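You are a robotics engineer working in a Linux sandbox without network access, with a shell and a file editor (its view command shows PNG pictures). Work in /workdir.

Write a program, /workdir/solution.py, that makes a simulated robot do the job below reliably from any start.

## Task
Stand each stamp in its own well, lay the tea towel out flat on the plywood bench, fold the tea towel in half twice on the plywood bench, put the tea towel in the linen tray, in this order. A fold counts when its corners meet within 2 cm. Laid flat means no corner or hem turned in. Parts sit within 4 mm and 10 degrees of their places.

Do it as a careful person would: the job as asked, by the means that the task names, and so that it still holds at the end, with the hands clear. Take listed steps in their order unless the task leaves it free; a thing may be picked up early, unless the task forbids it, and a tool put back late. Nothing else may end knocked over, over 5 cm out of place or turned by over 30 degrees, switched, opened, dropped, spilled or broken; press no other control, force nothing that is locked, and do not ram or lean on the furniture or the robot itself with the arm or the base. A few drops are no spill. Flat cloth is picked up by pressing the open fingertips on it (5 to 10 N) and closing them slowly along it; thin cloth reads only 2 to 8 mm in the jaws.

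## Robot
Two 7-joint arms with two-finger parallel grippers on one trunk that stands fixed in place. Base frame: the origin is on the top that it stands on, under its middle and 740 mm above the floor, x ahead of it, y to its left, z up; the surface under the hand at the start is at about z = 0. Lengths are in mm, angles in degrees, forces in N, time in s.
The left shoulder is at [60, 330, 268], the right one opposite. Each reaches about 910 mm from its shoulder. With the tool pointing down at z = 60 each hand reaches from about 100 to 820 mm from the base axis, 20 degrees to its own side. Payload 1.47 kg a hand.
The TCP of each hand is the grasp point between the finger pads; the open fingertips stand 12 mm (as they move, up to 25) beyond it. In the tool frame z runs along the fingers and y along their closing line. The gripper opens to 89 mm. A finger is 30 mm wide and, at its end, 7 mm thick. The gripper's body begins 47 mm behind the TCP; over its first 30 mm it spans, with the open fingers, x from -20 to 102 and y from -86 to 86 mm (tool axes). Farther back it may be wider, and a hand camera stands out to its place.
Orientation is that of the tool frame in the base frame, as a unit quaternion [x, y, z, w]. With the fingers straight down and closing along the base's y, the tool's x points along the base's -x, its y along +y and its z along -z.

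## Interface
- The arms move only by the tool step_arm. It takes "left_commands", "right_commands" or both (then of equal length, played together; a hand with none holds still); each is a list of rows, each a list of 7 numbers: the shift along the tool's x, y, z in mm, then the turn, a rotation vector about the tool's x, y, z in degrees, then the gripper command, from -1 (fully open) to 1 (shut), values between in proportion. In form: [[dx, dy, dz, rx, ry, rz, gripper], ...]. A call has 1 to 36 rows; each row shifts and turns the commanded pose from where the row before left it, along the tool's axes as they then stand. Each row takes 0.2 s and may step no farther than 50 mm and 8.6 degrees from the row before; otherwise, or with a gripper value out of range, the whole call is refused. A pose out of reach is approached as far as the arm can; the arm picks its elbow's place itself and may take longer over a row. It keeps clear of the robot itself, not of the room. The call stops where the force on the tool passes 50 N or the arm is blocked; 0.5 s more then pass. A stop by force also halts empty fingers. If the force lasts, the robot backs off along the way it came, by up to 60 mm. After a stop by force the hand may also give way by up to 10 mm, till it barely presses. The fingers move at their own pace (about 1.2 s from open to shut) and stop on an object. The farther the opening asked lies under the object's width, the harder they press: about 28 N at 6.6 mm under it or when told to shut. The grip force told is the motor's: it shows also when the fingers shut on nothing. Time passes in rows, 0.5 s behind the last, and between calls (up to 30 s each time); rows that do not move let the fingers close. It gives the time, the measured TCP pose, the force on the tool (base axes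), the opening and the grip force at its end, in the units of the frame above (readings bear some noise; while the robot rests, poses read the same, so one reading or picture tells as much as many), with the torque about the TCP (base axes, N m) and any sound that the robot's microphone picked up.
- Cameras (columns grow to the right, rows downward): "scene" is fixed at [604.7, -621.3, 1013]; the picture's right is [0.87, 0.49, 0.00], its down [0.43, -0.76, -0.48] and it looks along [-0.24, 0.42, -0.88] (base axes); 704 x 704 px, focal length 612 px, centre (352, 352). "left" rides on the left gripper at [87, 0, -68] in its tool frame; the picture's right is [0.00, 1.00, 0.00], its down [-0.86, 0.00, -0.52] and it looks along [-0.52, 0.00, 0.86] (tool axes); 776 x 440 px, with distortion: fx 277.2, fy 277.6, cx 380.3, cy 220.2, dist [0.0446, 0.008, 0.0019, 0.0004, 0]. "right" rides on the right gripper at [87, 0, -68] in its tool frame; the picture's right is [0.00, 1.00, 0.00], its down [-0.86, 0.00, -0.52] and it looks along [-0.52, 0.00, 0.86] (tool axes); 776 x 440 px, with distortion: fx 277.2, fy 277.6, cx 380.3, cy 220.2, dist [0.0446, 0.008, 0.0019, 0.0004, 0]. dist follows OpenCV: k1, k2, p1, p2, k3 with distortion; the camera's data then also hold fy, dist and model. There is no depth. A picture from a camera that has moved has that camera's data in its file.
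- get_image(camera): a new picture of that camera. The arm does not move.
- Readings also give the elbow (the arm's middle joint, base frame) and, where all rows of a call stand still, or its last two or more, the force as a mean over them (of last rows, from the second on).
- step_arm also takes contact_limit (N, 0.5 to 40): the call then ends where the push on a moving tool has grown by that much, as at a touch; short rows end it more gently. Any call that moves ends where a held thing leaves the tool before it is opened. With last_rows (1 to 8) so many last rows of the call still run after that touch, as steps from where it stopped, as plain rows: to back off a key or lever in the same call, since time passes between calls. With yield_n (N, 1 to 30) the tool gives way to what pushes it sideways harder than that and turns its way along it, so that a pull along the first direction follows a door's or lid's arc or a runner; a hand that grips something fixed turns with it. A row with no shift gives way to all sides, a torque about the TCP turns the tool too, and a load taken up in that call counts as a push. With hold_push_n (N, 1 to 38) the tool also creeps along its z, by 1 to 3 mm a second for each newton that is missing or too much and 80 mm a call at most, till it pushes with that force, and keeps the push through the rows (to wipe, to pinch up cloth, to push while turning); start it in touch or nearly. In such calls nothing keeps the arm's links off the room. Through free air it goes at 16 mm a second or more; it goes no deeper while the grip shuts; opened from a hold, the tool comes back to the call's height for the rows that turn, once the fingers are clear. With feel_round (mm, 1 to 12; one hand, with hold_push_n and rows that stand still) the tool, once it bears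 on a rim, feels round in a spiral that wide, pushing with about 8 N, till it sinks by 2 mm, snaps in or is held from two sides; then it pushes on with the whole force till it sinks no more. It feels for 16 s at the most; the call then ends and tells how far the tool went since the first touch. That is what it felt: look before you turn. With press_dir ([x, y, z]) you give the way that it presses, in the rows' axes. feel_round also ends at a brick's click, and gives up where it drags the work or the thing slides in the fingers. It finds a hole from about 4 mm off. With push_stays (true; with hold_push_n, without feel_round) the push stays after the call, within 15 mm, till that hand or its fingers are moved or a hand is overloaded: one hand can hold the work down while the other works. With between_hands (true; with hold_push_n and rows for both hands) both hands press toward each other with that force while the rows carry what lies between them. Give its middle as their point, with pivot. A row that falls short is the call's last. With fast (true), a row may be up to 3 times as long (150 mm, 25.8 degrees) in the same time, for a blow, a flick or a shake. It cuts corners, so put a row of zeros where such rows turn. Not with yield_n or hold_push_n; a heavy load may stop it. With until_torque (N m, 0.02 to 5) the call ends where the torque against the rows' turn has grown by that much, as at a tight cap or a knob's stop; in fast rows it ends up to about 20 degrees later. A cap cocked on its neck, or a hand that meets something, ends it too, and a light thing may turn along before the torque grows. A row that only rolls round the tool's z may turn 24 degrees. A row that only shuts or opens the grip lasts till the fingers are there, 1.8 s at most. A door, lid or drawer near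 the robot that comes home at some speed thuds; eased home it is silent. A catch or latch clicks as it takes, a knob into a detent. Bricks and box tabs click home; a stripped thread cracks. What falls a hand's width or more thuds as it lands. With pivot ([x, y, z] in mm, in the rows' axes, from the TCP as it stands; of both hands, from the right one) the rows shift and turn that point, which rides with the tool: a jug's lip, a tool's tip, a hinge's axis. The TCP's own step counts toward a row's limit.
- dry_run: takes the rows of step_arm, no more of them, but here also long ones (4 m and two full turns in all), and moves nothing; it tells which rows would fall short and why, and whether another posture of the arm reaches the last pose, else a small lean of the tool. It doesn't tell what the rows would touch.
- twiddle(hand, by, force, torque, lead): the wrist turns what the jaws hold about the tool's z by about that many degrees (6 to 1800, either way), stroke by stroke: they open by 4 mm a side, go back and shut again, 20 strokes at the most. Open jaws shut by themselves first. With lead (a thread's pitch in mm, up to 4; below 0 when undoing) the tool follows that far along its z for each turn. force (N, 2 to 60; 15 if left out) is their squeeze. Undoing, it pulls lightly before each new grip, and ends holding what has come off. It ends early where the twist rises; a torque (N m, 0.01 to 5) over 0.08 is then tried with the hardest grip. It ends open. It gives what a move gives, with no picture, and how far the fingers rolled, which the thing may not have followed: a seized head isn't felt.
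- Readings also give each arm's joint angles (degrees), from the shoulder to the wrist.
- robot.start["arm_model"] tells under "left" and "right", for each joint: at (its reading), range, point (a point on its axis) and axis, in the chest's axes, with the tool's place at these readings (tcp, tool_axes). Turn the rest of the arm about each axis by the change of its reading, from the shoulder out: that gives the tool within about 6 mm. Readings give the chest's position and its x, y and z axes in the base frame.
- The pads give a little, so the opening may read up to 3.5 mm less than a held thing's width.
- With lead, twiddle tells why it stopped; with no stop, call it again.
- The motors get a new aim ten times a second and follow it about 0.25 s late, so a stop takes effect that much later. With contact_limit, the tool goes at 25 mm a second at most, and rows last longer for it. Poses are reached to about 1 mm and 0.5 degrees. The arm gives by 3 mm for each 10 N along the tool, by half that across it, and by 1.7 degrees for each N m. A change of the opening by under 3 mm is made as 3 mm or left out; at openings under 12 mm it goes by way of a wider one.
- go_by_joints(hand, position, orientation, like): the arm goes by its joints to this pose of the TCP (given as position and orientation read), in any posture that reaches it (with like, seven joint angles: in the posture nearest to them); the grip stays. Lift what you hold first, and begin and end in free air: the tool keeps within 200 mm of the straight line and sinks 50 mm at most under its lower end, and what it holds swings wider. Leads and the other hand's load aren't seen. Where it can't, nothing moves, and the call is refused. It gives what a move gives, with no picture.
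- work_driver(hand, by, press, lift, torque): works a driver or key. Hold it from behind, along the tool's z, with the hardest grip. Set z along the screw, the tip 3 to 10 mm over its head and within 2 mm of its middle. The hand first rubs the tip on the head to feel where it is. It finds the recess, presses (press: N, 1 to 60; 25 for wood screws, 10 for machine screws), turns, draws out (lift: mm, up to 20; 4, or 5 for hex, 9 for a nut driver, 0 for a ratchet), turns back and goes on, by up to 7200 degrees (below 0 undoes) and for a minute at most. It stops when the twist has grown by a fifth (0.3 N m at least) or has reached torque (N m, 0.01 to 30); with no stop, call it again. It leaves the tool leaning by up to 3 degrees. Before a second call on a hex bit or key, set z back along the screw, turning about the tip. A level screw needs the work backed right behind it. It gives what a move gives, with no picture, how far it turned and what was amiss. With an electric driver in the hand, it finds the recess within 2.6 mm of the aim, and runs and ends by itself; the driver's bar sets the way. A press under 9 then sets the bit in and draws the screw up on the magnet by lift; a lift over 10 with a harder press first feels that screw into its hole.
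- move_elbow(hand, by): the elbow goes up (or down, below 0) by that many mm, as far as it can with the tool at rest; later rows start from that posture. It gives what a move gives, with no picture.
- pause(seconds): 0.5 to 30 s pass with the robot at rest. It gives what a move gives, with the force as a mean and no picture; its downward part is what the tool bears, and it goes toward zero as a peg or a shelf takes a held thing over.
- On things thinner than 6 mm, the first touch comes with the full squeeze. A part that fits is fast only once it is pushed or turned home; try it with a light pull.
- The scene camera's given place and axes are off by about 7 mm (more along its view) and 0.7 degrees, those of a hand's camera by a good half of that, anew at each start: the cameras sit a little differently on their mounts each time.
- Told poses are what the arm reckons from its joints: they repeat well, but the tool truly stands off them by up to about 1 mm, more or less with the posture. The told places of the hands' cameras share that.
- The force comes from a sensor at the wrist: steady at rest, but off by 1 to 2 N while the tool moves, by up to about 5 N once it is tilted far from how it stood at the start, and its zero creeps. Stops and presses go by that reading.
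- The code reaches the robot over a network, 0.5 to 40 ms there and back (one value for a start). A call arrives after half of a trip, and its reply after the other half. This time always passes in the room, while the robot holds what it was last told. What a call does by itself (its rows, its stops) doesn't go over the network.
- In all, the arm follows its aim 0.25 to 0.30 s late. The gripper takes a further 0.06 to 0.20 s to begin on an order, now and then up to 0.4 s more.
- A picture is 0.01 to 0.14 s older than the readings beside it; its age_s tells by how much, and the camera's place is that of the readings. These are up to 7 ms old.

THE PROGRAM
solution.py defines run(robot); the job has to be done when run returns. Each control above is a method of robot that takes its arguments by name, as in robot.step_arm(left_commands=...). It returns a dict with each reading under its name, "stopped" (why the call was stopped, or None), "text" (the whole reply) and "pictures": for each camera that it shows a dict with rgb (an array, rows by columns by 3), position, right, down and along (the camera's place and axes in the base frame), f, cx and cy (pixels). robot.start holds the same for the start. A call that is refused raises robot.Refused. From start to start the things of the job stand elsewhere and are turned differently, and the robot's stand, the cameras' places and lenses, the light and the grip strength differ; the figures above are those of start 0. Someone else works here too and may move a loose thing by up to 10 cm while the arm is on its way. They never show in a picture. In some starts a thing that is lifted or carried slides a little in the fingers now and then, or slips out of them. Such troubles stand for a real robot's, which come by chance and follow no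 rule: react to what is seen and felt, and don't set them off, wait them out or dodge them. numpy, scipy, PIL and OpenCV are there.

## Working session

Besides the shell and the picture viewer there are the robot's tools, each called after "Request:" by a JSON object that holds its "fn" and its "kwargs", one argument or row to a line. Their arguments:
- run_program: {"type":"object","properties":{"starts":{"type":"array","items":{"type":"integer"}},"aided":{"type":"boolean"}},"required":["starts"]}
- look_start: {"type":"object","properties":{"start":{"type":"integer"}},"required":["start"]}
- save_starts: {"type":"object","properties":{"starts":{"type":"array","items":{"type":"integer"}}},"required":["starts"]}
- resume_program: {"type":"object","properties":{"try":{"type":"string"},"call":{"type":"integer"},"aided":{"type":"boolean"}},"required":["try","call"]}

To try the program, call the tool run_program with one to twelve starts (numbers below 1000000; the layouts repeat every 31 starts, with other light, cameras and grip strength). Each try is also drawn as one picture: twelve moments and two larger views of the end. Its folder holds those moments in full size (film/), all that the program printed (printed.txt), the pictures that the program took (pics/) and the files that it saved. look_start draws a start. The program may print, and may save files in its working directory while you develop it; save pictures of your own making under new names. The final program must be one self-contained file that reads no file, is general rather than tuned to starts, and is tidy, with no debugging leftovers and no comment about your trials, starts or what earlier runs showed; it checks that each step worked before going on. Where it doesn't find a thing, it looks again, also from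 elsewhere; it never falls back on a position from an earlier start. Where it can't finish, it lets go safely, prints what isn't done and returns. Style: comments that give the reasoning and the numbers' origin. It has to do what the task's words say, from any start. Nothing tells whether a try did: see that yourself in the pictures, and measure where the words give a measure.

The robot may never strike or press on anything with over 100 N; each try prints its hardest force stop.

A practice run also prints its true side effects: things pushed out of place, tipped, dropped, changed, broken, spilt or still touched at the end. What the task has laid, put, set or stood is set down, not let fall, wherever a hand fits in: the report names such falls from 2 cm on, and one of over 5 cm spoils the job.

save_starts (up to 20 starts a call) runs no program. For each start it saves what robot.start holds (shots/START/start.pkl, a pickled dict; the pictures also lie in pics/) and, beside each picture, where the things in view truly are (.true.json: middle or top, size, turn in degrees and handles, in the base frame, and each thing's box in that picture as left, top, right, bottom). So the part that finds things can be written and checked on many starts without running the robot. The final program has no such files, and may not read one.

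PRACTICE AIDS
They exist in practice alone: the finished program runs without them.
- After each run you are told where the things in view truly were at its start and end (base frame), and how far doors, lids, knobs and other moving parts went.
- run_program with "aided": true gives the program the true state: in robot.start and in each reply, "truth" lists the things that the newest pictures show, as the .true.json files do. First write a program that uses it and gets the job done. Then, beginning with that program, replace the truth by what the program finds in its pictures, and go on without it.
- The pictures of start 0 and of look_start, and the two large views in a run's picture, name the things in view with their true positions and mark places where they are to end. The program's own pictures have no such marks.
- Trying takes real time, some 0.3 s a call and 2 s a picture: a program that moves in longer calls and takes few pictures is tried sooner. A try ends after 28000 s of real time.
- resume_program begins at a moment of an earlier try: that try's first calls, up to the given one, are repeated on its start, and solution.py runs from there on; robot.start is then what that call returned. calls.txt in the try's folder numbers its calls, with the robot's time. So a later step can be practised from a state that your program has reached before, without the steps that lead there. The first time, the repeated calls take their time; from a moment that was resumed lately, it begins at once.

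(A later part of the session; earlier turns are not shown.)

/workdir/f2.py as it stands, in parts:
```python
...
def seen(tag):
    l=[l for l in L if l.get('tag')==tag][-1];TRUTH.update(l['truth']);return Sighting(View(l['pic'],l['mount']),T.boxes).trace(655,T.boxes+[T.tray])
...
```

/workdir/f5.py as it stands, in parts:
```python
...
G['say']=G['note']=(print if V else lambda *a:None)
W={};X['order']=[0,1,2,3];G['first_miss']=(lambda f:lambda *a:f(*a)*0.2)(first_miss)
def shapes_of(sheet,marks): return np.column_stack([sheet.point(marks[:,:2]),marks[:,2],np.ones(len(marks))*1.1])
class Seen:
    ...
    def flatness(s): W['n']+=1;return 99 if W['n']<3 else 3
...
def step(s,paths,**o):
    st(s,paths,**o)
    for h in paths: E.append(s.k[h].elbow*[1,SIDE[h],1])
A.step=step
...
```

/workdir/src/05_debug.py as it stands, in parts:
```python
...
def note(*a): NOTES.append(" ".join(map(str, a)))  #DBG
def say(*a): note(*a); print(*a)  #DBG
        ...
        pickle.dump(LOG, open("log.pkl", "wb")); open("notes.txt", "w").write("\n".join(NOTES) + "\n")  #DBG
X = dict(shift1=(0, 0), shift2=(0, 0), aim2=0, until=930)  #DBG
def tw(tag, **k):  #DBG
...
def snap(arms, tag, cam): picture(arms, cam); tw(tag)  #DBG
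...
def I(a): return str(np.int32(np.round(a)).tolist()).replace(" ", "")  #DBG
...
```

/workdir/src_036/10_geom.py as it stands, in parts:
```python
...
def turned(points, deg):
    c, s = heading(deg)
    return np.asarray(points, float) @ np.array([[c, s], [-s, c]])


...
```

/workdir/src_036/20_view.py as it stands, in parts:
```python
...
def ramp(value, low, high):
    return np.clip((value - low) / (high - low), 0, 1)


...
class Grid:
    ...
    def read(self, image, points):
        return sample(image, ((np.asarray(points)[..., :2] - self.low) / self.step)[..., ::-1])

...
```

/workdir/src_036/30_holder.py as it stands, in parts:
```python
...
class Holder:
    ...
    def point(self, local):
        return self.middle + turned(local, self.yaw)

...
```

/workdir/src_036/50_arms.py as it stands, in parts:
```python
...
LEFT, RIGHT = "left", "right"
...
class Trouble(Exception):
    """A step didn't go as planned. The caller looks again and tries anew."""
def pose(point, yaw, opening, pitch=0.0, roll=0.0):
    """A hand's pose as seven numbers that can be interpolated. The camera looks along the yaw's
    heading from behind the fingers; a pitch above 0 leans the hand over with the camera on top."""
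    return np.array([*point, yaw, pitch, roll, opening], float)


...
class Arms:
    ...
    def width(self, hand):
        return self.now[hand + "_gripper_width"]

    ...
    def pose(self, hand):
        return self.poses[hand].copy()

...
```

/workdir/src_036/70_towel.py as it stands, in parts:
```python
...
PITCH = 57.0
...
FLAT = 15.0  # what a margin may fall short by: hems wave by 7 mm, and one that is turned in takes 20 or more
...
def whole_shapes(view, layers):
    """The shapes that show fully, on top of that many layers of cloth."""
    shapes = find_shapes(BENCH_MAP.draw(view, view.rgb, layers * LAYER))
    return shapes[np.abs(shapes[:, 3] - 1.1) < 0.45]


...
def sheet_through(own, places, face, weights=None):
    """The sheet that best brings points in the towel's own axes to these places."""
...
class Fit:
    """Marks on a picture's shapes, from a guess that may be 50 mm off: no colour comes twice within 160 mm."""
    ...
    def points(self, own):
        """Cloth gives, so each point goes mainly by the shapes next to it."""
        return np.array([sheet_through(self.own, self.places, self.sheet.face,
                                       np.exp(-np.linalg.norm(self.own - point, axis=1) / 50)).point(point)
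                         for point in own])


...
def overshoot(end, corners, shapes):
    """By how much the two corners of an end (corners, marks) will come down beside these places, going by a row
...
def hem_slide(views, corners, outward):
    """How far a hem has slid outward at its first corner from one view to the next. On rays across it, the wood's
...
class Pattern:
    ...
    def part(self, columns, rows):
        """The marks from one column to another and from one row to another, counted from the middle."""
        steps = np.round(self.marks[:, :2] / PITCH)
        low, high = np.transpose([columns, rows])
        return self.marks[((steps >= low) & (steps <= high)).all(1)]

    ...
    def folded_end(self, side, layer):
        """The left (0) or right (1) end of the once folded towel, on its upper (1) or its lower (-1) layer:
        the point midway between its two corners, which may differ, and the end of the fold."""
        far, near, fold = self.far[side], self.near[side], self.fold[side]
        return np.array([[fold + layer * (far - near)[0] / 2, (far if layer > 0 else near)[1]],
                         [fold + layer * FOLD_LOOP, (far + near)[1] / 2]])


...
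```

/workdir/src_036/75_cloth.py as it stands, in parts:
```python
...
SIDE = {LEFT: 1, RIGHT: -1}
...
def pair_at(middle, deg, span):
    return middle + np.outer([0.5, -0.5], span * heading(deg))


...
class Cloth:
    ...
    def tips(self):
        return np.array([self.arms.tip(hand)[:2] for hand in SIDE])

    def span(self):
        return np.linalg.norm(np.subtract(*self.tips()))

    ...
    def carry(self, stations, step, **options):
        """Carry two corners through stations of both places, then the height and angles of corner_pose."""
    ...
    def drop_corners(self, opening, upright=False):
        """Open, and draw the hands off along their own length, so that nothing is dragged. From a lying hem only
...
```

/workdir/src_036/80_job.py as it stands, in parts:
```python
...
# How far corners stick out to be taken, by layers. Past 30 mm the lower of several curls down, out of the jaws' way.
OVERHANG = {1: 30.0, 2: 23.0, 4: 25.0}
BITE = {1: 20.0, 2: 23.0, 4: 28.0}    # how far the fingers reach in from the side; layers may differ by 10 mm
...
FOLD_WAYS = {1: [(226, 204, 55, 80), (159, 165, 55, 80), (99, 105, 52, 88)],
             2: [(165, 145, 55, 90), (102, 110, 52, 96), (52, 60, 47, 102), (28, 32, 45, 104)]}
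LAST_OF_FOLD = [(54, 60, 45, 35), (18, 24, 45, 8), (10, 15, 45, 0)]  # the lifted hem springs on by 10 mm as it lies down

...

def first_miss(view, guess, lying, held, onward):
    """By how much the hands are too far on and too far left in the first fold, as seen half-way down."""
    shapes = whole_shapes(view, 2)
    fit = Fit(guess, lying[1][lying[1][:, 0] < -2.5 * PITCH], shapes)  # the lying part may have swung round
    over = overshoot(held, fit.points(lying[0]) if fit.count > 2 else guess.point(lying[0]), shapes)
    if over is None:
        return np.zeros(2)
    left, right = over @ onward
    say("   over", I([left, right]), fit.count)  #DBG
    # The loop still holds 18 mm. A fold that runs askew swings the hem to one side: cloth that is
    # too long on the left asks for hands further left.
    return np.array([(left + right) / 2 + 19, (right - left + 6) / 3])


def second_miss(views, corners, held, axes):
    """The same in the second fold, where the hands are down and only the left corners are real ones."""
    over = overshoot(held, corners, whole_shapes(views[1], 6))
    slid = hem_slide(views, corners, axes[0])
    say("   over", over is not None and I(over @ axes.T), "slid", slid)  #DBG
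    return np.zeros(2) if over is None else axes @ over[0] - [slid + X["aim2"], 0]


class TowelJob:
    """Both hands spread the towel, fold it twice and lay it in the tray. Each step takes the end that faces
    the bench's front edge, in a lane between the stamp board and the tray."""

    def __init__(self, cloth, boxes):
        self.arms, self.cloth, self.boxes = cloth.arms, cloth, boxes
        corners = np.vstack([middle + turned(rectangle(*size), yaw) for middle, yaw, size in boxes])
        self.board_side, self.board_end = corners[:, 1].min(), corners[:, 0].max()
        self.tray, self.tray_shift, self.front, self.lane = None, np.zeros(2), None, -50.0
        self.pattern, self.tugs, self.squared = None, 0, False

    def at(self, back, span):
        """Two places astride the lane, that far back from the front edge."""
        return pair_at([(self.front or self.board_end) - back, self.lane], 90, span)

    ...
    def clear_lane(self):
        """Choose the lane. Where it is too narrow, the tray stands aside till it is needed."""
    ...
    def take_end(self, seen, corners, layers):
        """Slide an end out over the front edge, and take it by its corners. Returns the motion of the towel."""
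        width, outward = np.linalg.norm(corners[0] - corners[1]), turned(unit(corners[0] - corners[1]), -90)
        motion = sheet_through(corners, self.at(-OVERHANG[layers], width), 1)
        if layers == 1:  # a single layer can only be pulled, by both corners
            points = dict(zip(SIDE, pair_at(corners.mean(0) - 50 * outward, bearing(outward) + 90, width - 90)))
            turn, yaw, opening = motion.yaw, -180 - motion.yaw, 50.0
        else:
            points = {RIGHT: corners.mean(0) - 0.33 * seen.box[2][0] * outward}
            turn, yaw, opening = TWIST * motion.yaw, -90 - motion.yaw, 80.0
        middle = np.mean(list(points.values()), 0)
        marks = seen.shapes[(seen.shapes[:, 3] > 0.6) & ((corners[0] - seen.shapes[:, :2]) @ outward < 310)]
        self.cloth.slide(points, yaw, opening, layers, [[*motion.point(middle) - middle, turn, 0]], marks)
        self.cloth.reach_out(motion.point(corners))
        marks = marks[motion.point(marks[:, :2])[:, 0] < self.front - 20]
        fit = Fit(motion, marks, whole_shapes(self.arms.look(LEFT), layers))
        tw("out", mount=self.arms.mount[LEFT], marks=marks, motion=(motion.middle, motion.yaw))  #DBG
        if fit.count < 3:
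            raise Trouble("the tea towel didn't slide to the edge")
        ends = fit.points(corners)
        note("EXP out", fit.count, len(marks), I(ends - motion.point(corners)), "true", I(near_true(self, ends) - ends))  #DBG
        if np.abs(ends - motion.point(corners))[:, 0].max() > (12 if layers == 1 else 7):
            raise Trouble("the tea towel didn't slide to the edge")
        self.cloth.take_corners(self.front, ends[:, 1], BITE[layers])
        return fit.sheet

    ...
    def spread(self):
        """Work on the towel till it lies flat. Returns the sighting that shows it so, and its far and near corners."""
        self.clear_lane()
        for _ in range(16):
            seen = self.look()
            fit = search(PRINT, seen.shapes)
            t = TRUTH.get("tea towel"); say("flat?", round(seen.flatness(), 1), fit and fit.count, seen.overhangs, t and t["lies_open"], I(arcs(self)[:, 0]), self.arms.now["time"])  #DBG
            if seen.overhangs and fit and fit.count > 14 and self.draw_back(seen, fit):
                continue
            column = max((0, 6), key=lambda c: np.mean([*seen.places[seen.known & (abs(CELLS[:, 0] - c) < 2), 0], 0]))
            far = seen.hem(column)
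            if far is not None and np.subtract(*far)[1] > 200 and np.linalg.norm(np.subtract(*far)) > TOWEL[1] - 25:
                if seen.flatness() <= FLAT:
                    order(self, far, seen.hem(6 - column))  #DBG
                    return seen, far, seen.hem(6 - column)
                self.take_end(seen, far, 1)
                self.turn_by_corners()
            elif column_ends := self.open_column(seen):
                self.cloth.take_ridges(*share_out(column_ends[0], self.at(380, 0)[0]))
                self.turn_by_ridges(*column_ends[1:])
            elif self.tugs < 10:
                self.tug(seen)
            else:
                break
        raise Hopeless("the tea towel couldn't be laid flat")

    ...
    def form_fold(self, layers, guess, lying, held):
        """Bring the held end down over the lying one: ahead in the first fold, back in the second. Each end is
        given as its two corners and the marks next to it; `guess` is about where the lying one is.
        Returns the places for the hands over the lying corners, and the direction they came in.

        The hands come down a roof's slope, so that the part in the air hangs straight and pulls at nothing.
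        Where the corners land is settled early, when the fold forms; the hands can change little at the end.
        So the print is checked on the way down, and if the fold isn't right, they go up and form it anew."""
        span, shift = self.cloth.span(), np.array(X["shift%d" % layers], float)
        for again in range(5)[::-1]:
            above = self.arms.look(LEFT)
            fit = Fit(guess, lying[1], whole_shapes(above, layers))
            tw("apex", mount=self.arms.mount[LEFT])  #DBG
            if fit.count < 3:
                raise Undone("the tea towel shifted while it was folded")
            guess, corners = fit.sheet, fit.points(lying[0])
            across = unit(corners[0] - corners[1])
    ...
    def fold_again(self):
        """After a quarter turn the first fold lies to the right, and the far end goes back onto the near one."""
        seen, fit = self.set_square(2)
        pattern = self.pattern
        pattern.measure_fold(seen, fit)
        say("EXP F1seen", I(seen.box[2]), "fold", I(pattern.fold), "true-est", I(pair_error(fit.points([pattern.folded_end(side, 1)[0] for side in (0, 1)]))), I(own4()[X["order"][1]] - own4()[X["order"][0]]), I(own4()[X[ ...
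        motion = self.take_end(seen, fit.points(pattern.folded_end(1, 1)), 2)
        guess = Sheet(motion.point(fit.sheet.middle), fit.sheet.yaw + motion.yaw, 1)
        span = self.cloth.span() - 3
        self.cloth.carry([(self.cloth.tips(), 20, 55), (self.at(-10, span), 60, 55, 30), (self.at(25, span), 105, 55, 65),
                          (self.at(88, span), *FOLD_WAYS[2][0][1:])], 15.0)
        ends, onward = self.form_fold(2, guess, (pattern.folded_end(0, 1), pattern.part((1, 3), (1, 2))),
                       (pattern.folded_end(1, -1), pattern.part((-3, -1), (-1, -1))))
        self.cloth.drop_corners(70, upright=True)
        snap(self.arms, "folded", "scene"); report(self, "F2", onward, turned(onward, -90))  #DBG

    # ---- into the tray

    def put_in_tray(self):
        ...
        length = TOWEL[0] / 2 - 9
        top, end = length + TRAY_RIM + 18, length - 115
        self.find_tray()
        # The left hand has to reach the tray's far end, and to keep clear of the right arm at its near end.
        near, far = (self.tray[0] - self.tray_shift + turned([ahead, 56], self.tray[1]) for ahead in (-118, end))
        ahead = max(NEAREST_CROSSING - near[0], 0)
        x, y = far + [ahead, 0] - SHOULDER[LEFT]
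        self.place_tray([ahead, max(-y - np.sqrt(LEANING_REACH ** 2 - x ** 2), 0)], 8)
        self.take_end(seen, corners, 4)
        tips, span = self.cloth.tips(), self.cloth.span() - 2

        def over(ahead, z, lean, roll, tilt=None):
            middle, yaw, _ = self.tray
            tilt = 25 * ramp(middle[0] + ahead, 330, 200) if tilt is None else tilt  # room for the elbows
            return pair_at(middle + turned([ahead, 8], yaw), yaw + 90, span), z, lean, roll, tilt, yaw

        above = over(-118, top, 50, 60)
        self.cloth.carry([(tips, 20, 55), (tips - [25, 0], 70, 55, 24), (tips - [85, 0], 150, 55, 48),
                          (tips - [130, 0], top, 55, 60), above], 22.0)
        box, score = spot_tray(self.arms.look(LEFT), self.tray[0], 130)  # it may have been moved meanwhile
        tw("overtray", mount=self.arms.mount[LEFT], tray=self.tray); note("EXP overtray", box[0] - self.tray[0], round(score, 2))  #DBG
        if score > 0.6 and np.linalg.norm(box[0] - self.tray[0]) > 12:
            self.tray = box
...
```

View /workdir/v/a.jpg

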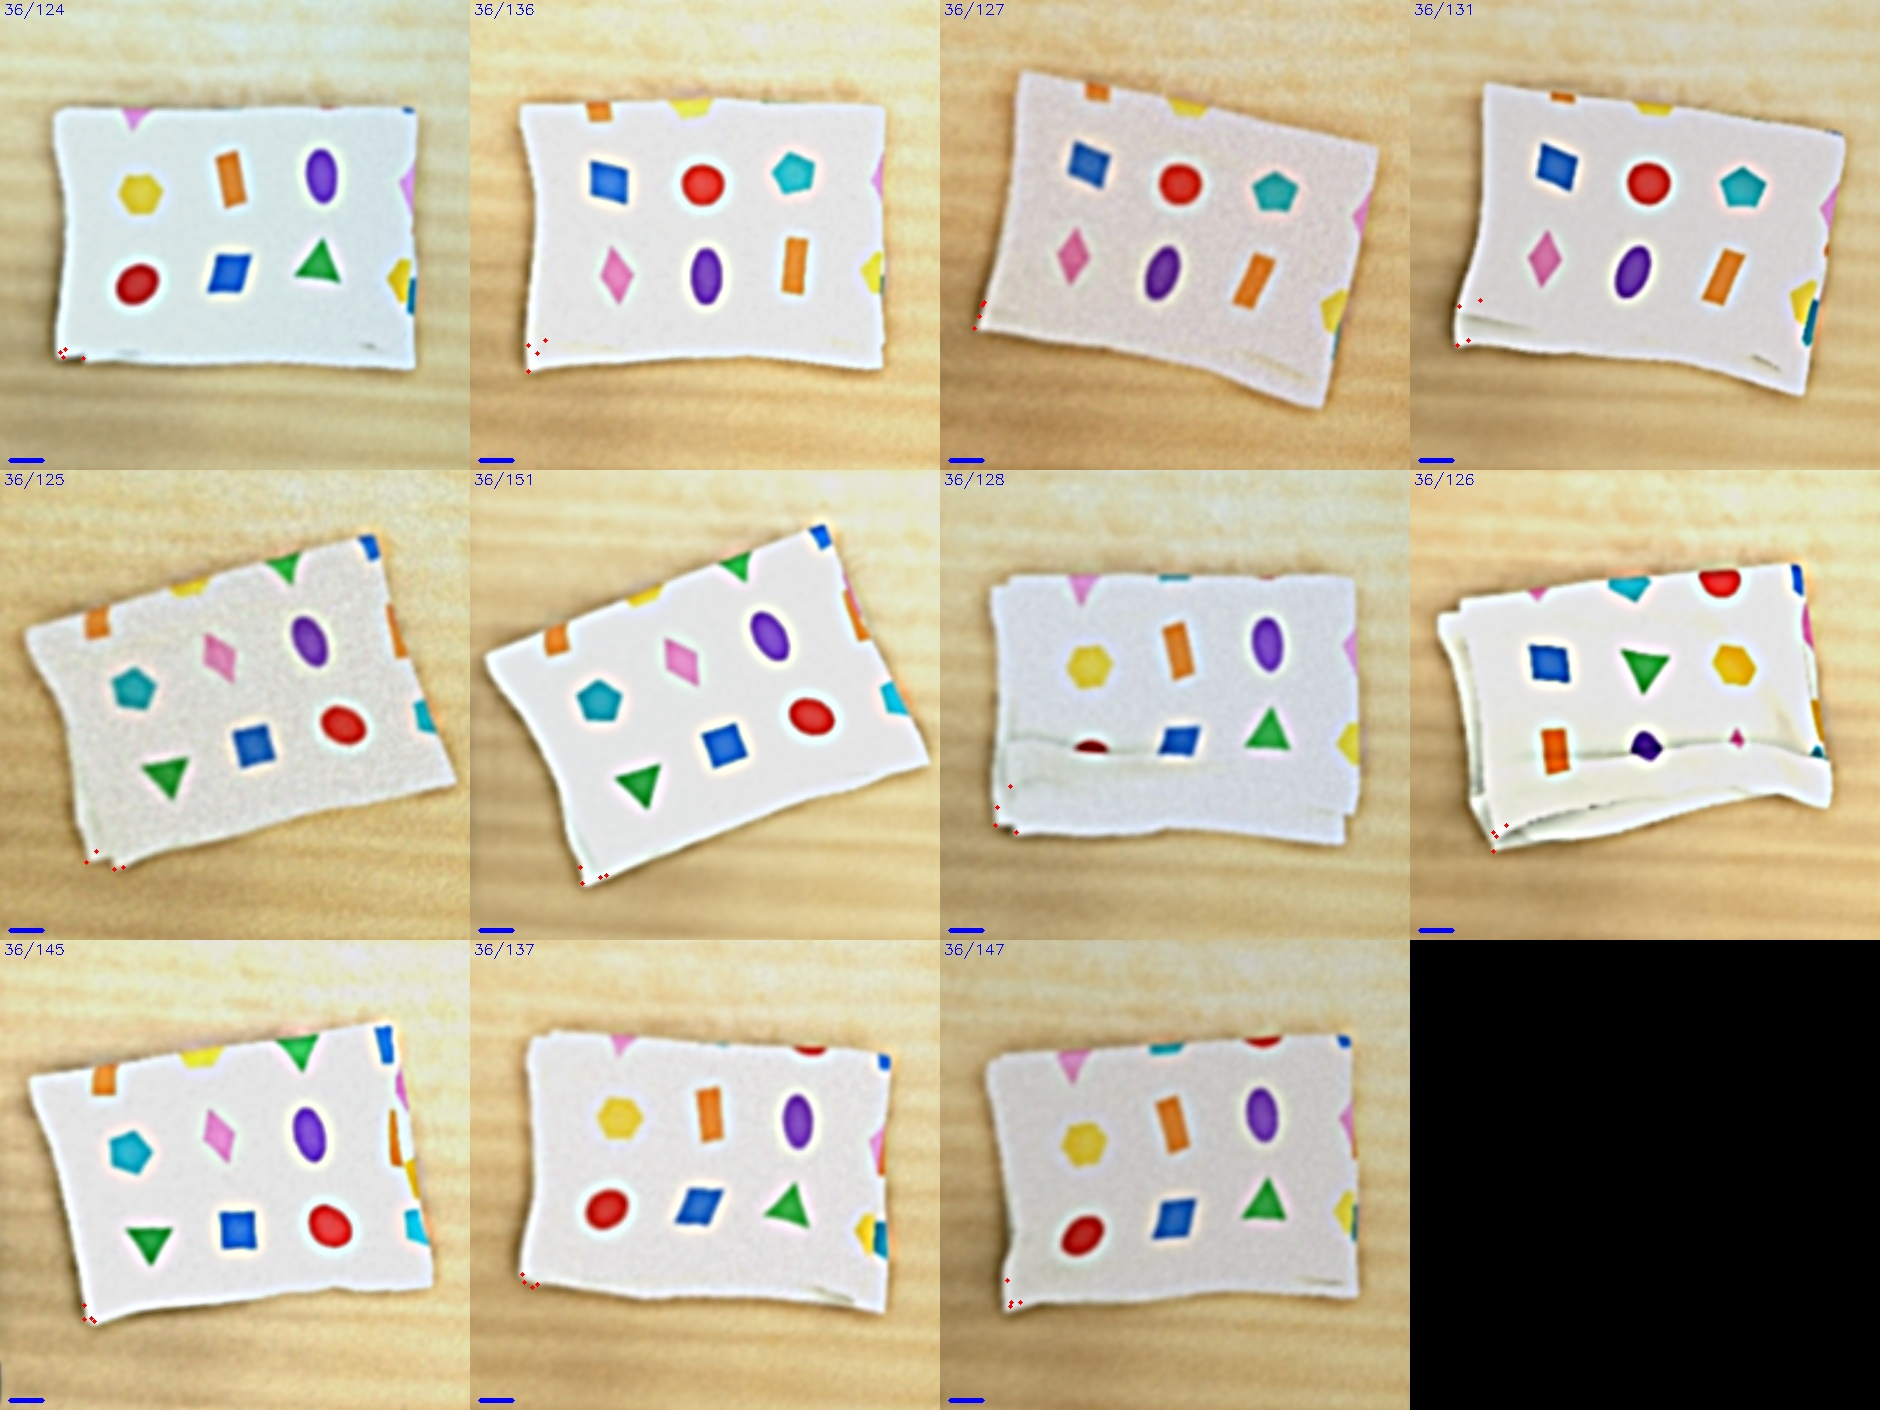

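```bash
cd /workdir && python3 - <<'E'
import re
p='src/80_job.py';s=open(p).read()
def rep(a,b,n=1):
    global s
    assert s.count(a)==n,(a,s.count(a));s=s.replace(a,b)
rep("OVERHANG = {1: 30.0, 2: 23.0, 4: 25.0}","OVERHANG = {1: 30.0, 2: 23.0, 4: 28.0}")
rep('''LAST_OF_FOLD = [''','''ASIDE = 2.0  # a folded layer comes to lie that far to the right of where the hands lay it
LAST_OF_FOLD = [''')
a=s.index("def first_miss");b=s.index("class TowelJob")
s=s[:a]+'''def first_shift(view, guess, lying, held, onward, shift):
    """A better shift of the hands, onward and to the left, for the first fold as it is seen half-way down."""
    shapes = whole_shapes(view, 2)
    fit = Fit(guess, lying[1][lying[1][:, 0] < -2.5 * PITCH], shapes)  # the lying part may have swung round
    over = overshoot(held, fit.points(lying[0]) if fit.count > 2 else guess.point(lying[0]), shapes)
    if over is None:
        return shift
    left, right = over @ onward
    say("   over", I([left, right]), fit.count)  #DBG
    # The loop still holds 19 mm. What slant the cloth has left makes one side too long, and swings the hem to
    # the other side by a sixth of that. The hands make up for the swing only: the slant itself they can't mend.
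    return shift - 0.8 * np.clip([(left + right) / 2 + 19, shift[1] - ASIDE - (left - right) / 6], -15, 15)


def second_shift(view, corners, held, axes, slid, shift):
    """The same for the second fold, with the hands down. Only the left corners are real ones, so they decide.
    The lying part swings round when the hands pull to one side; a little of that is taken back."""
    over = overshoot(held, corners, whole_shapes(view, 6))
    say("   over", over is not None and I(over @ axes.T), "slid %.1f" % slid)  #DBG
    miss = 0.0 if over is None else over[0] @ axes[0] - slid / 2 + 2
    return np.array([shift[0] - 0.8 * np.clip(miss, -15, 15), np.clip(shift[1] - slid / 3, ASIDE - 2, ASIDE + 3)])


'''+s[b:]
rep('''        Returns the places for the hands over the lying corners, and the direction they came in.''',
'''        Returns the places for the hands over the lying corners, and the direction they came in.''')
rep('''np.array(X["shift%d" % layers], float)''','''np.array([0, ASIDE])''')
rep('''            if layers == 1:
                miss = first_miss(view, guess, lying, held, axes[0])
            else:
                miss = second_miss([above, view], corners, held, axes)
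            say("EXP lay", I(shift), "miss", I(miss), self.arms.now["time"])  #DBG
            if np.abs(miss).max() < 5 or not again:
                return ends - shift[0] * axes[0], axes[0]
            self.cloth.carry(way[::-1], 14.0)
            shift = np.clip(shift - 0.8 * np.clip(miss, -15, 15), -24, 24)
''','''            if layers == 1:
                slid, better = 0.0, first_shift(view, guess, lying, held, axes[0], shift)
            else:
                slid = np.clip(hem_slide([above, view], corners, axes[0]), -15, 15)
                better = second_shift(view, corners, held, axes, slid, shift)
            better = np.clip(better, [-26, -8], [26, 10])
            say("EXP lay", I(shift), "better", I(better), self.arms.now["time"])  #DBG
            if np.abs(better - shift).max() < 2.9 or not again:
                return ends + np.outer([slid - shift[0], -shift[0]], axes[0]), axes[0]
            self.cloth.carry(way[::-1], 14.0)
            shift = better
''')
rep('''                       (pattern.folded_end(1, -1), pattern.part((-3, -1), (-1, -1))))
        self.cloth.drop_corners(70, upright=True)
''','''                                      (pattern.folded_end(1, -1), pattern.part((-3, -1), (-1, -1))))
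        # Let go with slack, the upright hem would tip back over. Just taut, it tips onto the lying one.
        self.cloth.carry([(self.cloth.tips(), *FOLD_WAYS[2][-1][1:]), (ends - 23 * onward, 29, 45, 104)], 6.0)
        snap(self.arms, "taut", "left"); note("EXP taut", I(self.cloth.tips() - ends))  #DBG
        self.cloth.drop_corners(70, upright=True)
''')
rep('''            tilt = 25 * ramp(middle[0] + ahead, 330, 200) if tilt is None else tilt  # room for the elbows
            return pair_at(middle + turned([ahead, 8], yaw)''','''            if tilt is None:  # room for the elbows; each degree to the right brings the right wrist 5 mm nearer
                tilt = 25 * ramp(middle[0] + ahead + 5 * min(yaw, 0), 330, 200)
            return pair_at(middle + turned([ahead, 4], yaw)''')
rep("tips, span = self.cloth.tips(), self.cloth.span() - 2","tips, span = self.cloth.tips(), self.cloth.span() - 6")
rep('''        motion = sheet_through(corners, self.at(-OVERHANG[layers], width), 1)''','''        motion = sheet_through(corners, self.at(-OVERHANG[layers] - 6 * self.missed_layer, width), 1)''')
rep('''        self.take_end(seen, corners, 4)
''','''        self.take_end(seen, corners, 4)
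        # Four layers read 4.4 mm or more, three 3.2. A short layer that was missed would fall open on the way.
        if self.arms.width(LEFT) < 3.8 and not self.missed_layer:
            self.missed_layer = True
            self.cloth.drop_corners(30)
            raise Trouble("a layer of the tea towel isn't in the jaws")
''')
rep("self.pattern, self.tugs, self.squared = None, 0, False","self.pattern, self.tugs, self.squared, self.missed_layer = None, 0, False, False")
open(p,'w').write(s)
p='src/05_debug.py';s=open(p).read()
rep("X = dict(shift1=(0, 0), shift2=(0, 0), aim2=0, until=930)","X = dict(until=960)")
open(p,'w').write(s)
E
cat bx.sh build.sh; cat src/90_main.py; grep -n "ident\|VAR" -r src/ bx.sh | head; sed -i "s/G\['first_miss'\]=(lambda f:lambda \*a:f(\*a)\*0.2)(first_miss)/G['first_shift']=lambda *a:a[-1]/" f5.py
```

```text
#!/bin/sh
# bx.sh 'VAR dict'
cd /workdir; (cat src/*.py x2/ident.py; echo "VAR=$1") > solution.py; python3 -m py_compile solution.py
#!/bin/sh
# build.sh [final]
cd /workdir
if [ "$1" = final ]; then cat src/*.py | python3 -c "
import sys
out=[];dedent=None
for l in sys.stdin.read().split('\n'):
    if l.endswith('#DBG'): continue
    out.append(l)
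print('\n'.join(out).rstrip())" > solution.py
else cat src/*.py > solution.py; fi
python3 -m py_compile solution.py && wc -l solution.py


# ---------------------------------------------------------------- the whole job

def job(robot):
    arms, left_over = Arms(robot), []
    X.update(VAR.get(ident(robot), {}))  #DBG
    cloth, stamps = Cloth(arms), StampJob(arms)
    try:
        arms.go({hand: [PARKED[hand]] for hand in PARKED})
        if X.get("nostamps"): stamps.find_holder(); stamps.run = list  #DBG
        left_over += ["the %s stamp isn't in its well" % name for name in stamps.run()]
        fault = TowelJob(cloth, [stamps.board, stamps.holder.box]).run()
        left_over += [fault] if fault else []
    except Trouble as trouble:
        left_over.append("%s, and the steps after that" % trouble)
        cloth.give_up_hold(None)
    try:
        cloth.park(SIDE)
    except Trouble as trouble:
        left_over.append("the hands aren't parked: %s" % trouble)
    print("Not done: " + "; ".join(left_over) if left_over else "Done.")
    note("END", left_over, arms.now["time"])  #DBG


def run(robot):
    robot = Spy(robot)  #DBG
    try: return job(robot)  #DBG
    except TimeoutError: return say("TIMEOUT")  #DBG
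    finally: robot.save()  #DBG
    job(robot)
src/90_main.py:7:    X.update(VAR.get(ident(robot), {}))  #DBG
bx.sh:2:# bx.sh 'VAR dict'
bx.sh:3:cd /workdir; (cat src/*.py x2/ident.py; echo "VAR=$1") > solution.py; python3 -m py_compile solution.py
```

```bash
cd /workdir && for d in runs/036_start* runs/035_start*; do echo -n "$d: "; grep -E "flat\?" $d/printed.txt | awk '{printf "%s(%s,%s,%d) ",$2,$4,$5,$7}'; echo; done
```

```text
runs/036_start124: inf(False,0.41,404) inf(False,0.61,431) inf(False,0.73,478) inf(False,0.74,523) 74.5(True,1.0,597) 5.4(False,1.0,626) 
runs/036_start125: inf(False,0.4,320) inf(False,0.71,374) 66.5(True,1.0,447) 5.8(False,1.0,482) 
runs/036_start126: inf(False,0.4,309) inf(False,0.61,336) inf(False,0.72,392) inf(False,0.75,435) 69.7(True,0.99,508) 6.2(False,1.0,538) inf(True,0.24,821) inf(False,0.25,841) inf(False,0.2,870) inf(False,0.17,898) inf(False,0.18,923) 
runs/036_start127: inf(False,0.4,340) inf(False,0.73,387) 63.9(True,1.0,461) 5.5(False,1.0,488) 
runs/036_start128: inf(False,0.41,383) inf(False,0.61,407) inf(False,0.77,453) inf(True,0.92,526) inf(False,0.92,553) 74.6(True,0.98,624) 6.3(False,1.0,657) 
runs/036_start130: inf(False,0.41,495) inf(False,0.72,544) inf(False,0.4,619) inf(False,0.42,648) inf(False,0.4,678) inf(False,0.41,705) inf(False,0.44,726) inf(False,0.44,747) inf(False,0.4,768) inf(False,0.39,790) inf(False,0.39,811) inf(True,0.89,856) inf(False,0.89,880) 
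runs/036_start131: inf(False,0.41,367) inf(False,0.6,392) inf(False,0.76,441) 65.7(True,1.0,515) 9.2(False,1.0,545) 
runs/036_start136: inf(False,0.41,352) inf(False,0.73,404) 62.4(True,0.99,482) 4.9(False,0.99,511) 
runs/036_start137: inf(True,0.41,362) inf(False,0.74,410) inf(False,0.75,453) 73.6(True,0.98,527) 5.2(False,1.0,560) 
runs/036_start145: inf(False,0.41,350) inf(False,0.61,378) inf(False,0.7,432) 65.5(True,1.0,509) 5.9(False,1.0,535) 
runs/036_start147: inf(False,0.41,284) inf(False,0.61,313) inf(False,0.74,361) inf(True,0.92,437) inf(False,0.92,466) 59.6(True,1.0,537) 14.3(False,1.0,570) 
runs/036_start151: inf(False,0.4,350) inf(False,0.61,377) inf(False,0.74,435) 64.8(True,1.0,511) 6.0(False,1.0,541) 
runs/035_start13: inf(True,0.41,72) inf(False,0.73,118) inf(False,0.75,162) 74.0(True,0.96,233) 6.4(False,1.0,266) 
runs/035_start14: inf(False,0.39,74) inf(False,0.73,130) 72.0(True,0.99,206) 5.2(False,1.0,232) inf(True,0.27,471) inf(False,0.26,495) inf(False,0.23,522) inf(False,0.24,549) inf(False,0.24,573) inf(False,0.25,599) inf(False,0.25,625) inf(False,0.22,653) 
runs/035_start18: inf(False,0.4,52) inf(False,0.69,99) 64.4(True,1.0,175) 6.7(False,1.0,204) inf(False,0.51,323) inf(False,0.52,344) inf(False,0.41,425) inf(False,0.35,474) inf(False,0.39,499) inf(False,0.39,521) inf(False,0.36,557) inf(False,0.36,578) inf(False,0.37,600) inf(False,0.32,622) inf(False,0.46,643) inf(False,0.51,668) 
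runs/035_start19: inf(False,0.42,51) inf(False,0.72,108) 29.9(True,1.0,184) 4.9(False,1.0,211) 
runs/035_start2: inf(False,0.4,71) inf(False,0.6,98) inf(False,0.7,155) 77.0(True,1.0,230) 6.7(False,1.0,258) 24.9(True,0.98,320) 5.3(False,0.99,346) 
runs/035_start20: inf(False,0.41,73) inf(False,0.61,98) inf(False,0.74,146) inf(False,0.75,167) inf(True,0.75,192) inf(False,0.81,217) inf(False,0.76,259) 74.1(True,1.0,338) 4.5(False,1.0,366) inf(True,0.53,493) inf(False,0.52,516) inf(False,0.52,594) inf(False,0.45,617) inf(False,0.38,642) 
runs/035_start21: inf(False,0.41,51) inf(False,0.6,78) inf(False,0.72,134) 63.7(True,1.0,209) 5.9(False,1.0,239) inf(True,0.26,476) inf(False,0.26,498) inf(False,0.27,525) inf(False,0.3,552) inf(False,0.23,582) inf(False,0.21,605) inf(False,0.17,629) inf(False,0.19,650) 
runs/035_start24: inf(False,0.41,53) inf(False,0.57,79) inf(False,0.75,127) inf(False,0.74,170) inf(True,0.74,207) inf(False,0.75,231) inf(False,0.77,273) inf(True,0.76,311) inf(False,0.77,334) inf(True,0.77,371) inf(False,0.77,394) inf(True,0.77,431) inf(False,0.77,454) inf(True,0.77,492) inf(False,0.77,515) inf(True,0.77,553) inf(False,0.77,578) 
runs/035_start27: inf(False,0.4,53) inf(False,0.61,80) inf(False,0.61,127) inf(False,0.62,172) inf(False,0.69,226) 68.1(True,1.0,300) 5.2(False,1.0,326) inf(True,0.27,565) inf(False,0.26,586) inf(False,0.23,615) inf(False,0.29,640) inf(False,0.29,670) 
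runs/035_start4: inf(False,0.41,71) inf(False,0.6,94) inf(False,0.71,140) inf(True,0.93,215) 7.0(False,1.0,241) 
runs/035_start6: inf(False,0.41,74) inf(False,0.73,123) inf(False,0.73,169) 73.1(True,1.0,244) 5.5(False,1.0,274) 
runs/035_start7: inf(False,0.41,52) inf(False,0.59,77) inf(False,0.61,122) inf(False,0.71,176) 29.0(True,0.98,247) 5.3(False,0.99,275) 
```

```bash
cd /workdir && ./bx.sh "{}" && python3 f5.py 27,8,6 | tail -8
```

```text
start 27
    None lane 32 shift [0,0] rows 1911.0 elbow x min -40 y max 432 wall 710.0
start 8
    None lane -65 shift [0,0] rows 2075.0 elbow x min -38 y max 427 wall 610.0
start 6
    None lane -65 shift [0,0] rows 2084.0 elbow x min -98 y max 444 wall 610.0
```

```bash
cd /workdir && python3 - <<'E'
p='src/80_job.py';s=open(p).read()
def rep(a,b,n=1):
    global s
    assert s.count(a)==n,(a,s.count(a));s=s.replace(a,b)
rep('''        self.clear_lane()
        for _ in range(16):''','''        self.clear_lane()
        limit = FLAT - 4  # a corner that only begins to curl gets one more turn
        for _ in range(16):''')
rep('''                if seen.flatness() <= FLAT:
''','''                fault = seen.flatness()
                if fault <= limit:
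''')
rep('''                self.take_end(seen, far, 1)
''','''                limit = FLAT if fault <= FLAT else limit
                self.take_end(seen, far, 1)
''')
open(p,'w').write(s)
s=open('f5.py').read()
rep("E.append(s.k[h].elbow*[1,SIDE[h],1])","E.append(s.k[h].elbow*[1,SIDE[h],1]);(E[-1][0]<-70) and print('   low elbow',X['name'],h,I(E[-1]),I(s.pose(h)))")
open('f5.py','w').write(s)
E
./bx.sh "{}" && (python3 f5.py 6,18 > /tmp/a.txt & python3 f5.py 12,20 > /tmp/b.txt; wait; cat /tmp/a.txt /tmp/b.txt); grep -h "^     t" runs/035_start6/notes.txt | grep -oE "E\[-(7|8|9|1[0-9])[0-9],[^]]*\]" | sort | uniq | head -20
```

```text
start 6
   low elbow low left [-99,286,516] [291,114,204,-258,38,11,39]
   low elbow slide1 right [-80,266,523] [243,-183,54,-180,-4,0,50]
   low elbow held left [-93,271,516] [222,86,184,-233,38,43,0]
   low elbow tray right [-77,374,529] [335,-414,310,-90,16,0,89]
    None lane -65 shift [0,0] rows 2084.0 elbow x min -98 y max 444 wall 610.0
start 18
   low elbow start right [-84,399,520] [315,-422,390,-90,16,0,89]
   low elbow low left [-100,293,517] [291,140,204,-258,38,11,39]
   BAD slide1 {'right': ([241, -157, 91, -179, -6, 0], [0, 0], [-4, -41, 45, 161, 36, 62, 10], [-102, -279, 512])}
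   low elbow slide1 right [-80,279,526] [241,-157,53,-180,0,0,50]
   low elbow held left [-89,310,525] [222,111,184,-233,38,43,0]
   low elbow slide4 right [-85,451,498] [315,-422,390,-90,16,0,89]
   low elbow slide4 right [-73,351,533] [315,-422,390,-90,16,0,89]
   low elbow tray right [-70,411,523] [349,-422,310,-90,16,0,89]
   low elbow tray right [-73,352,533] [315,-422,390,-90,16,0,89]
    None lane -39 shift [0,0] rows 2112.5 elbow x min -99 y max 451 wall 710.0
start 12
   low elbow start right [-82,399,520] [301,-471,390,-90,16,0,89]
   low elbow low left [-99,286,516] [291,114,204,-258,38,11,39]
   low elbow slide1 right [-80,265,523] [243,-183,54,-180,-4,0,50]
   low elbow held left [-93,271,516] [222,86,184,-233,38,43,0]
   low elbow slide4 right [-89,453,494] [301,-471,390,-90,16,0,89]
    None lane -65 shift [0,0] rows 2136.5 elbow x min -98 y max 453 wall 610.0
start 20
    None lane -65 shift [0,0] rows 2108.0 elbow x min -38 y max 421 wall 610.0
E[-75, 325, 532]
E[-78, 343, 532]
E[-79, -399, 522]
E[-79, 344, 530]
E[-80, 277, 524]
E[-94, 309, 521]
```

```bash
cd /workdir && ./bx.sh "{}" && echo 'X["until"]=14' >> solution.py
```

```text
(no output)
```

Request:
{"fn": "run_program", "kwargs": {
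  "starts": [0],
  "aided": true
}}

```text
start 0: the program ran to its end; ended at 20 s after 7 calls; force stops 0; side effects: none; picture: runs/037_start0/film.png
truly, at the start (base frame, mm): round stamp middle [555.0, 492.0, 13.0], turned -3.0 degrees; square stamp middle [431.0, 268.0, 35.0], turned 16.0 degrees; triangle stamp middle [526.0, 335.0, 35.0], turned 90.0 degrees; hexagon stamp middle [458.0, 161.0, 26.0], turned 83.0 degrees; oblong stamp middle [484.0, 322.0, 35.0], turned 167.0 degrees; oval stamp middle [491.0, 250.0, 35.0], turned -142.0 degrees; diamond stamp middle [548.0, 260.0, 35.0], turned 2.0 degrees; pentagon stamp middle [474.0, 449.0, 26.0], turned -82.0 degrees; tea towel middle [419.0, -66.0, 10.0], its own corners [[573.0, -75.0, 1.0], [534.0, 15.0, 29.0], [273.0, -16.0, 1.0], [298.0, -122.0, 1.0]], 41% lying open; plywood bench top [186.0, -40.0, 0.0], turned 90.0 degrees; linen tray top [386.0, -426.0, 4.0], turned 111.0 degrees; stamp board middle [406.0, 305.0, 5.0], turned 90.0 degrees; stamp holder middle [336.0, 305.0, 18.0], turned 90.0 degrees
truly, at the end (base frame, mm): round stamp middle [555.0, 492.0, 13.0], turned -3.0 degrees; square stamp middle [431.0, 268.0, 35.0], turned 16.0 degrees; triangle stamp middle [526.0, 335.0, 35.0], turned 90.0 degrees; hexagon stamp middle [458.0, 161.0, 26.0], turned 83.0 degrees; oblong stamp middle [484.0, 322.0, 35.0], turned 167.0 degrees; oval stamp middle [491.0, 250.0, 35.0], turned -142.0 degrees; diamond stamp middle [548.0, 260.0, 35.0], turned 2.0 degrees; pentagon stamp middle [474.0, 449.0, 26.0], turned -82.0 degrees; tea towel middle [419.0, -66.0, 10.0], its own corners [[573.0, -75.0, 1.0], [534.0, 15.0, 29.0], [273.0, -16.0, 1.0], [298.0,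 -122.0, 1.0]], 41% lying open; plywood bench top [186.0, -40.0, 0.0], turned 90.0 degrees; linen tray top [386.0, -426.0, 4.0], turned 111.0 degrees; stamp holder middle [336.0, 305.0, 18.0], turned 90.0 degrees; stamp board middle [406.0, 305.0, 5.0], turned 90.0 degrees; linen tray middle [386.0, -426.0, 13.0], turned 111.0 degrees
TIMEOUT
```

Request:
{"fn": "run_program", "kwargs": {
  "starts": [1],
  "aided": true
}}

```text
start 1: the program ran to its end; ended at 15 s after 8 calls; force stops 0; side effects: none; picture: runs/038_start1/film.png
truly, at the start (base frame, mm): round stamp middle [518.0, 496.0, 26.0], turned 115.0 degrees; square stamp middle [490.0, 279.0, 35.0], turned 107.0 degrees; triangle stamp middle [576.0, 385.0, 35.0], turned 90.0 degrees; hexagon stamp middle [581.0, 265.0, 35.0], turned 90.0 degrees; oblong stamp middle [505.0, 363.0, 35.0], turned 14.0 degrees; oval stamp middle [557.0, 205.0, 26.0], turned -67.0 degrees; diamond stamp middle [581.0, 325.0, 35.0], turned 90.0 degrees; pentagon stamp middle [483.0, 435.0, 35.0], turned -127.0 degrees; tea towel middle [384.0, 16.0, 12.0], its own corners [[527.0, 66.0, 1.0], [458.0, 139.0, 35.0], [224.0, 19.0, 1.0], [292.0, -79.0, 1.0]], 40% lying open; plywood bench top [236.0, 10.0, 0.0], turned 90.0 degrees; linen tray top [459.0, -359.0, 4.0], turned 115.0 degrees; stamp holder middle [386.0, 355.0, 18.0], turned 90.0 degrees; stamp board middle [456.0, 355.0, 5.0], turned 90.0 degrees
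truly, at the end (base frame, mm): round stamp middle [518.0, 496.0, 26.0], turned 115.0 degrees; square stamp middle [490.0, 279.0, 35.0], turned 107.0 degrees; triangle stamp middle [576.0, 385.0, 35.0], turned 90.0 degrees; hexagon stamp middle [581.0, 265.0, 35.0], turned 90.0 degrees; oblong stamp middle [505.0, 363.0, 35.0], turned 14.0 degrees; oval stamp middle [557.0, 205.0, 26.0], turned -67.0 degrees; diamond stamp middle [581.0, 325.0, 35.0], turned 90.0 degrees; pentagon stamp middle [483.0, 435.0, 35.0], turned -127.0 degrees; tea towel middle [384.0, 16.0, 12.0], its own corners [[527.0, 66.0, 1.0], [458.0, 139.0, 35.0], [224.0, 19.0, 1.0], [292.0, -79.0, 1.0]], 40% lying open; plywood bench top [236.0, 10.0, 0.0], turned 90.0 degrees; linen tray top [459.0, -359.0, 4.0], turned 115.0 degrees; stamp holder middle [386.0, 355.0, 18.0], turned 90.0 degrees; stamp board middle [456.0, 355.0, 5.0], turned 90.0 degrees; linen tray middle [459.0, -359.0, 13.0], turned 115.0 degrees
TIMEOUT
```

```bash
cd /workdir; ls -ld --time-style=full-iso runs/03[78]*; ls -l --time-style=full-iso runs/03[78]*/
```

```text
drwxr-xr-x 4 agent agent 4096 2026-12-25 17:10:20.212250016 +0000 runs/037_start0
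drwxr-xr-x 4 agent agent 4096 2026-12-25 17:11:57.800250016 +0000 runs/038_start1
runs/037_start0/:
total 1644
-rw-r--r-- 1 agent agent    123 1970-01-01 00:00:00.000000000 +0000 calls.txt
drwxr-xr-x 2 agent agent   4096 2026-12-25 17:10:20.192250016 +0000 film
-rw-r--r-- 1 agent agent 994409 1970-01-01 00:00:00.000000000 +0000 film.png
-rw-r--r-- 1 agent agent 528053 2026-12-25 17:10:05.808305684 +0000 log.pkl
-rw-r--r-- 1 agent agent    942 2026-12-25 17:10:05.809087841 +0000 notes.txt
drwxr-xr-x 2 agent agent   4096 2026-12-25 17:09:51.996291511 +0000 pics
-rw-r--r-- 1 agent agent      8 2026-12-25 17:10:05.801059520 +0000 printed.txt
-rw-r--r-- 1 agent agent 136493 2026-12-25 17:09:21.333476586 +0000 solution.py

runs/038_start1/:
total 1096
-rw-r--r-- 1 agent agent    144 1970-01-01 00:00:00.000000000 +0000 calls.txt
drwxr-xr-x 2 agent agent   4096 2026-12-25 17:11:57.736250016 +0000 film
-rw-r--r-- 1 agent agent 954369 1970-01-01 00:00:00.000000000 +0000 film.png
-rw-r--r-- 1 agent agent      5 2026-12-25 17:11:44.016259899 +0000 log.pkl
-rw-r--r-- 1 agent agent   1142 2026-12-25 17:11:44.016390880 +0000 notes.txt
drwxr-xr-x 2 agent agent   4096 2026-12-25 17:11:07.744074693 +0000 pics
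-rw-r--r-- 1 agent agent      8 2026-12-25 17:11:44.012250016 +0000 printed.txt
-rw-r--r-- 1 agent agent 136493 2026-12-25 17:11:06.928108884 +0000 solution.py
```

```bash
cd /workdir && ./bx.sh "{}" && echo 'X.update(until=640, nostamps=1)' >> solution.py && cp -r src src_039
```

```text
(no output)
```

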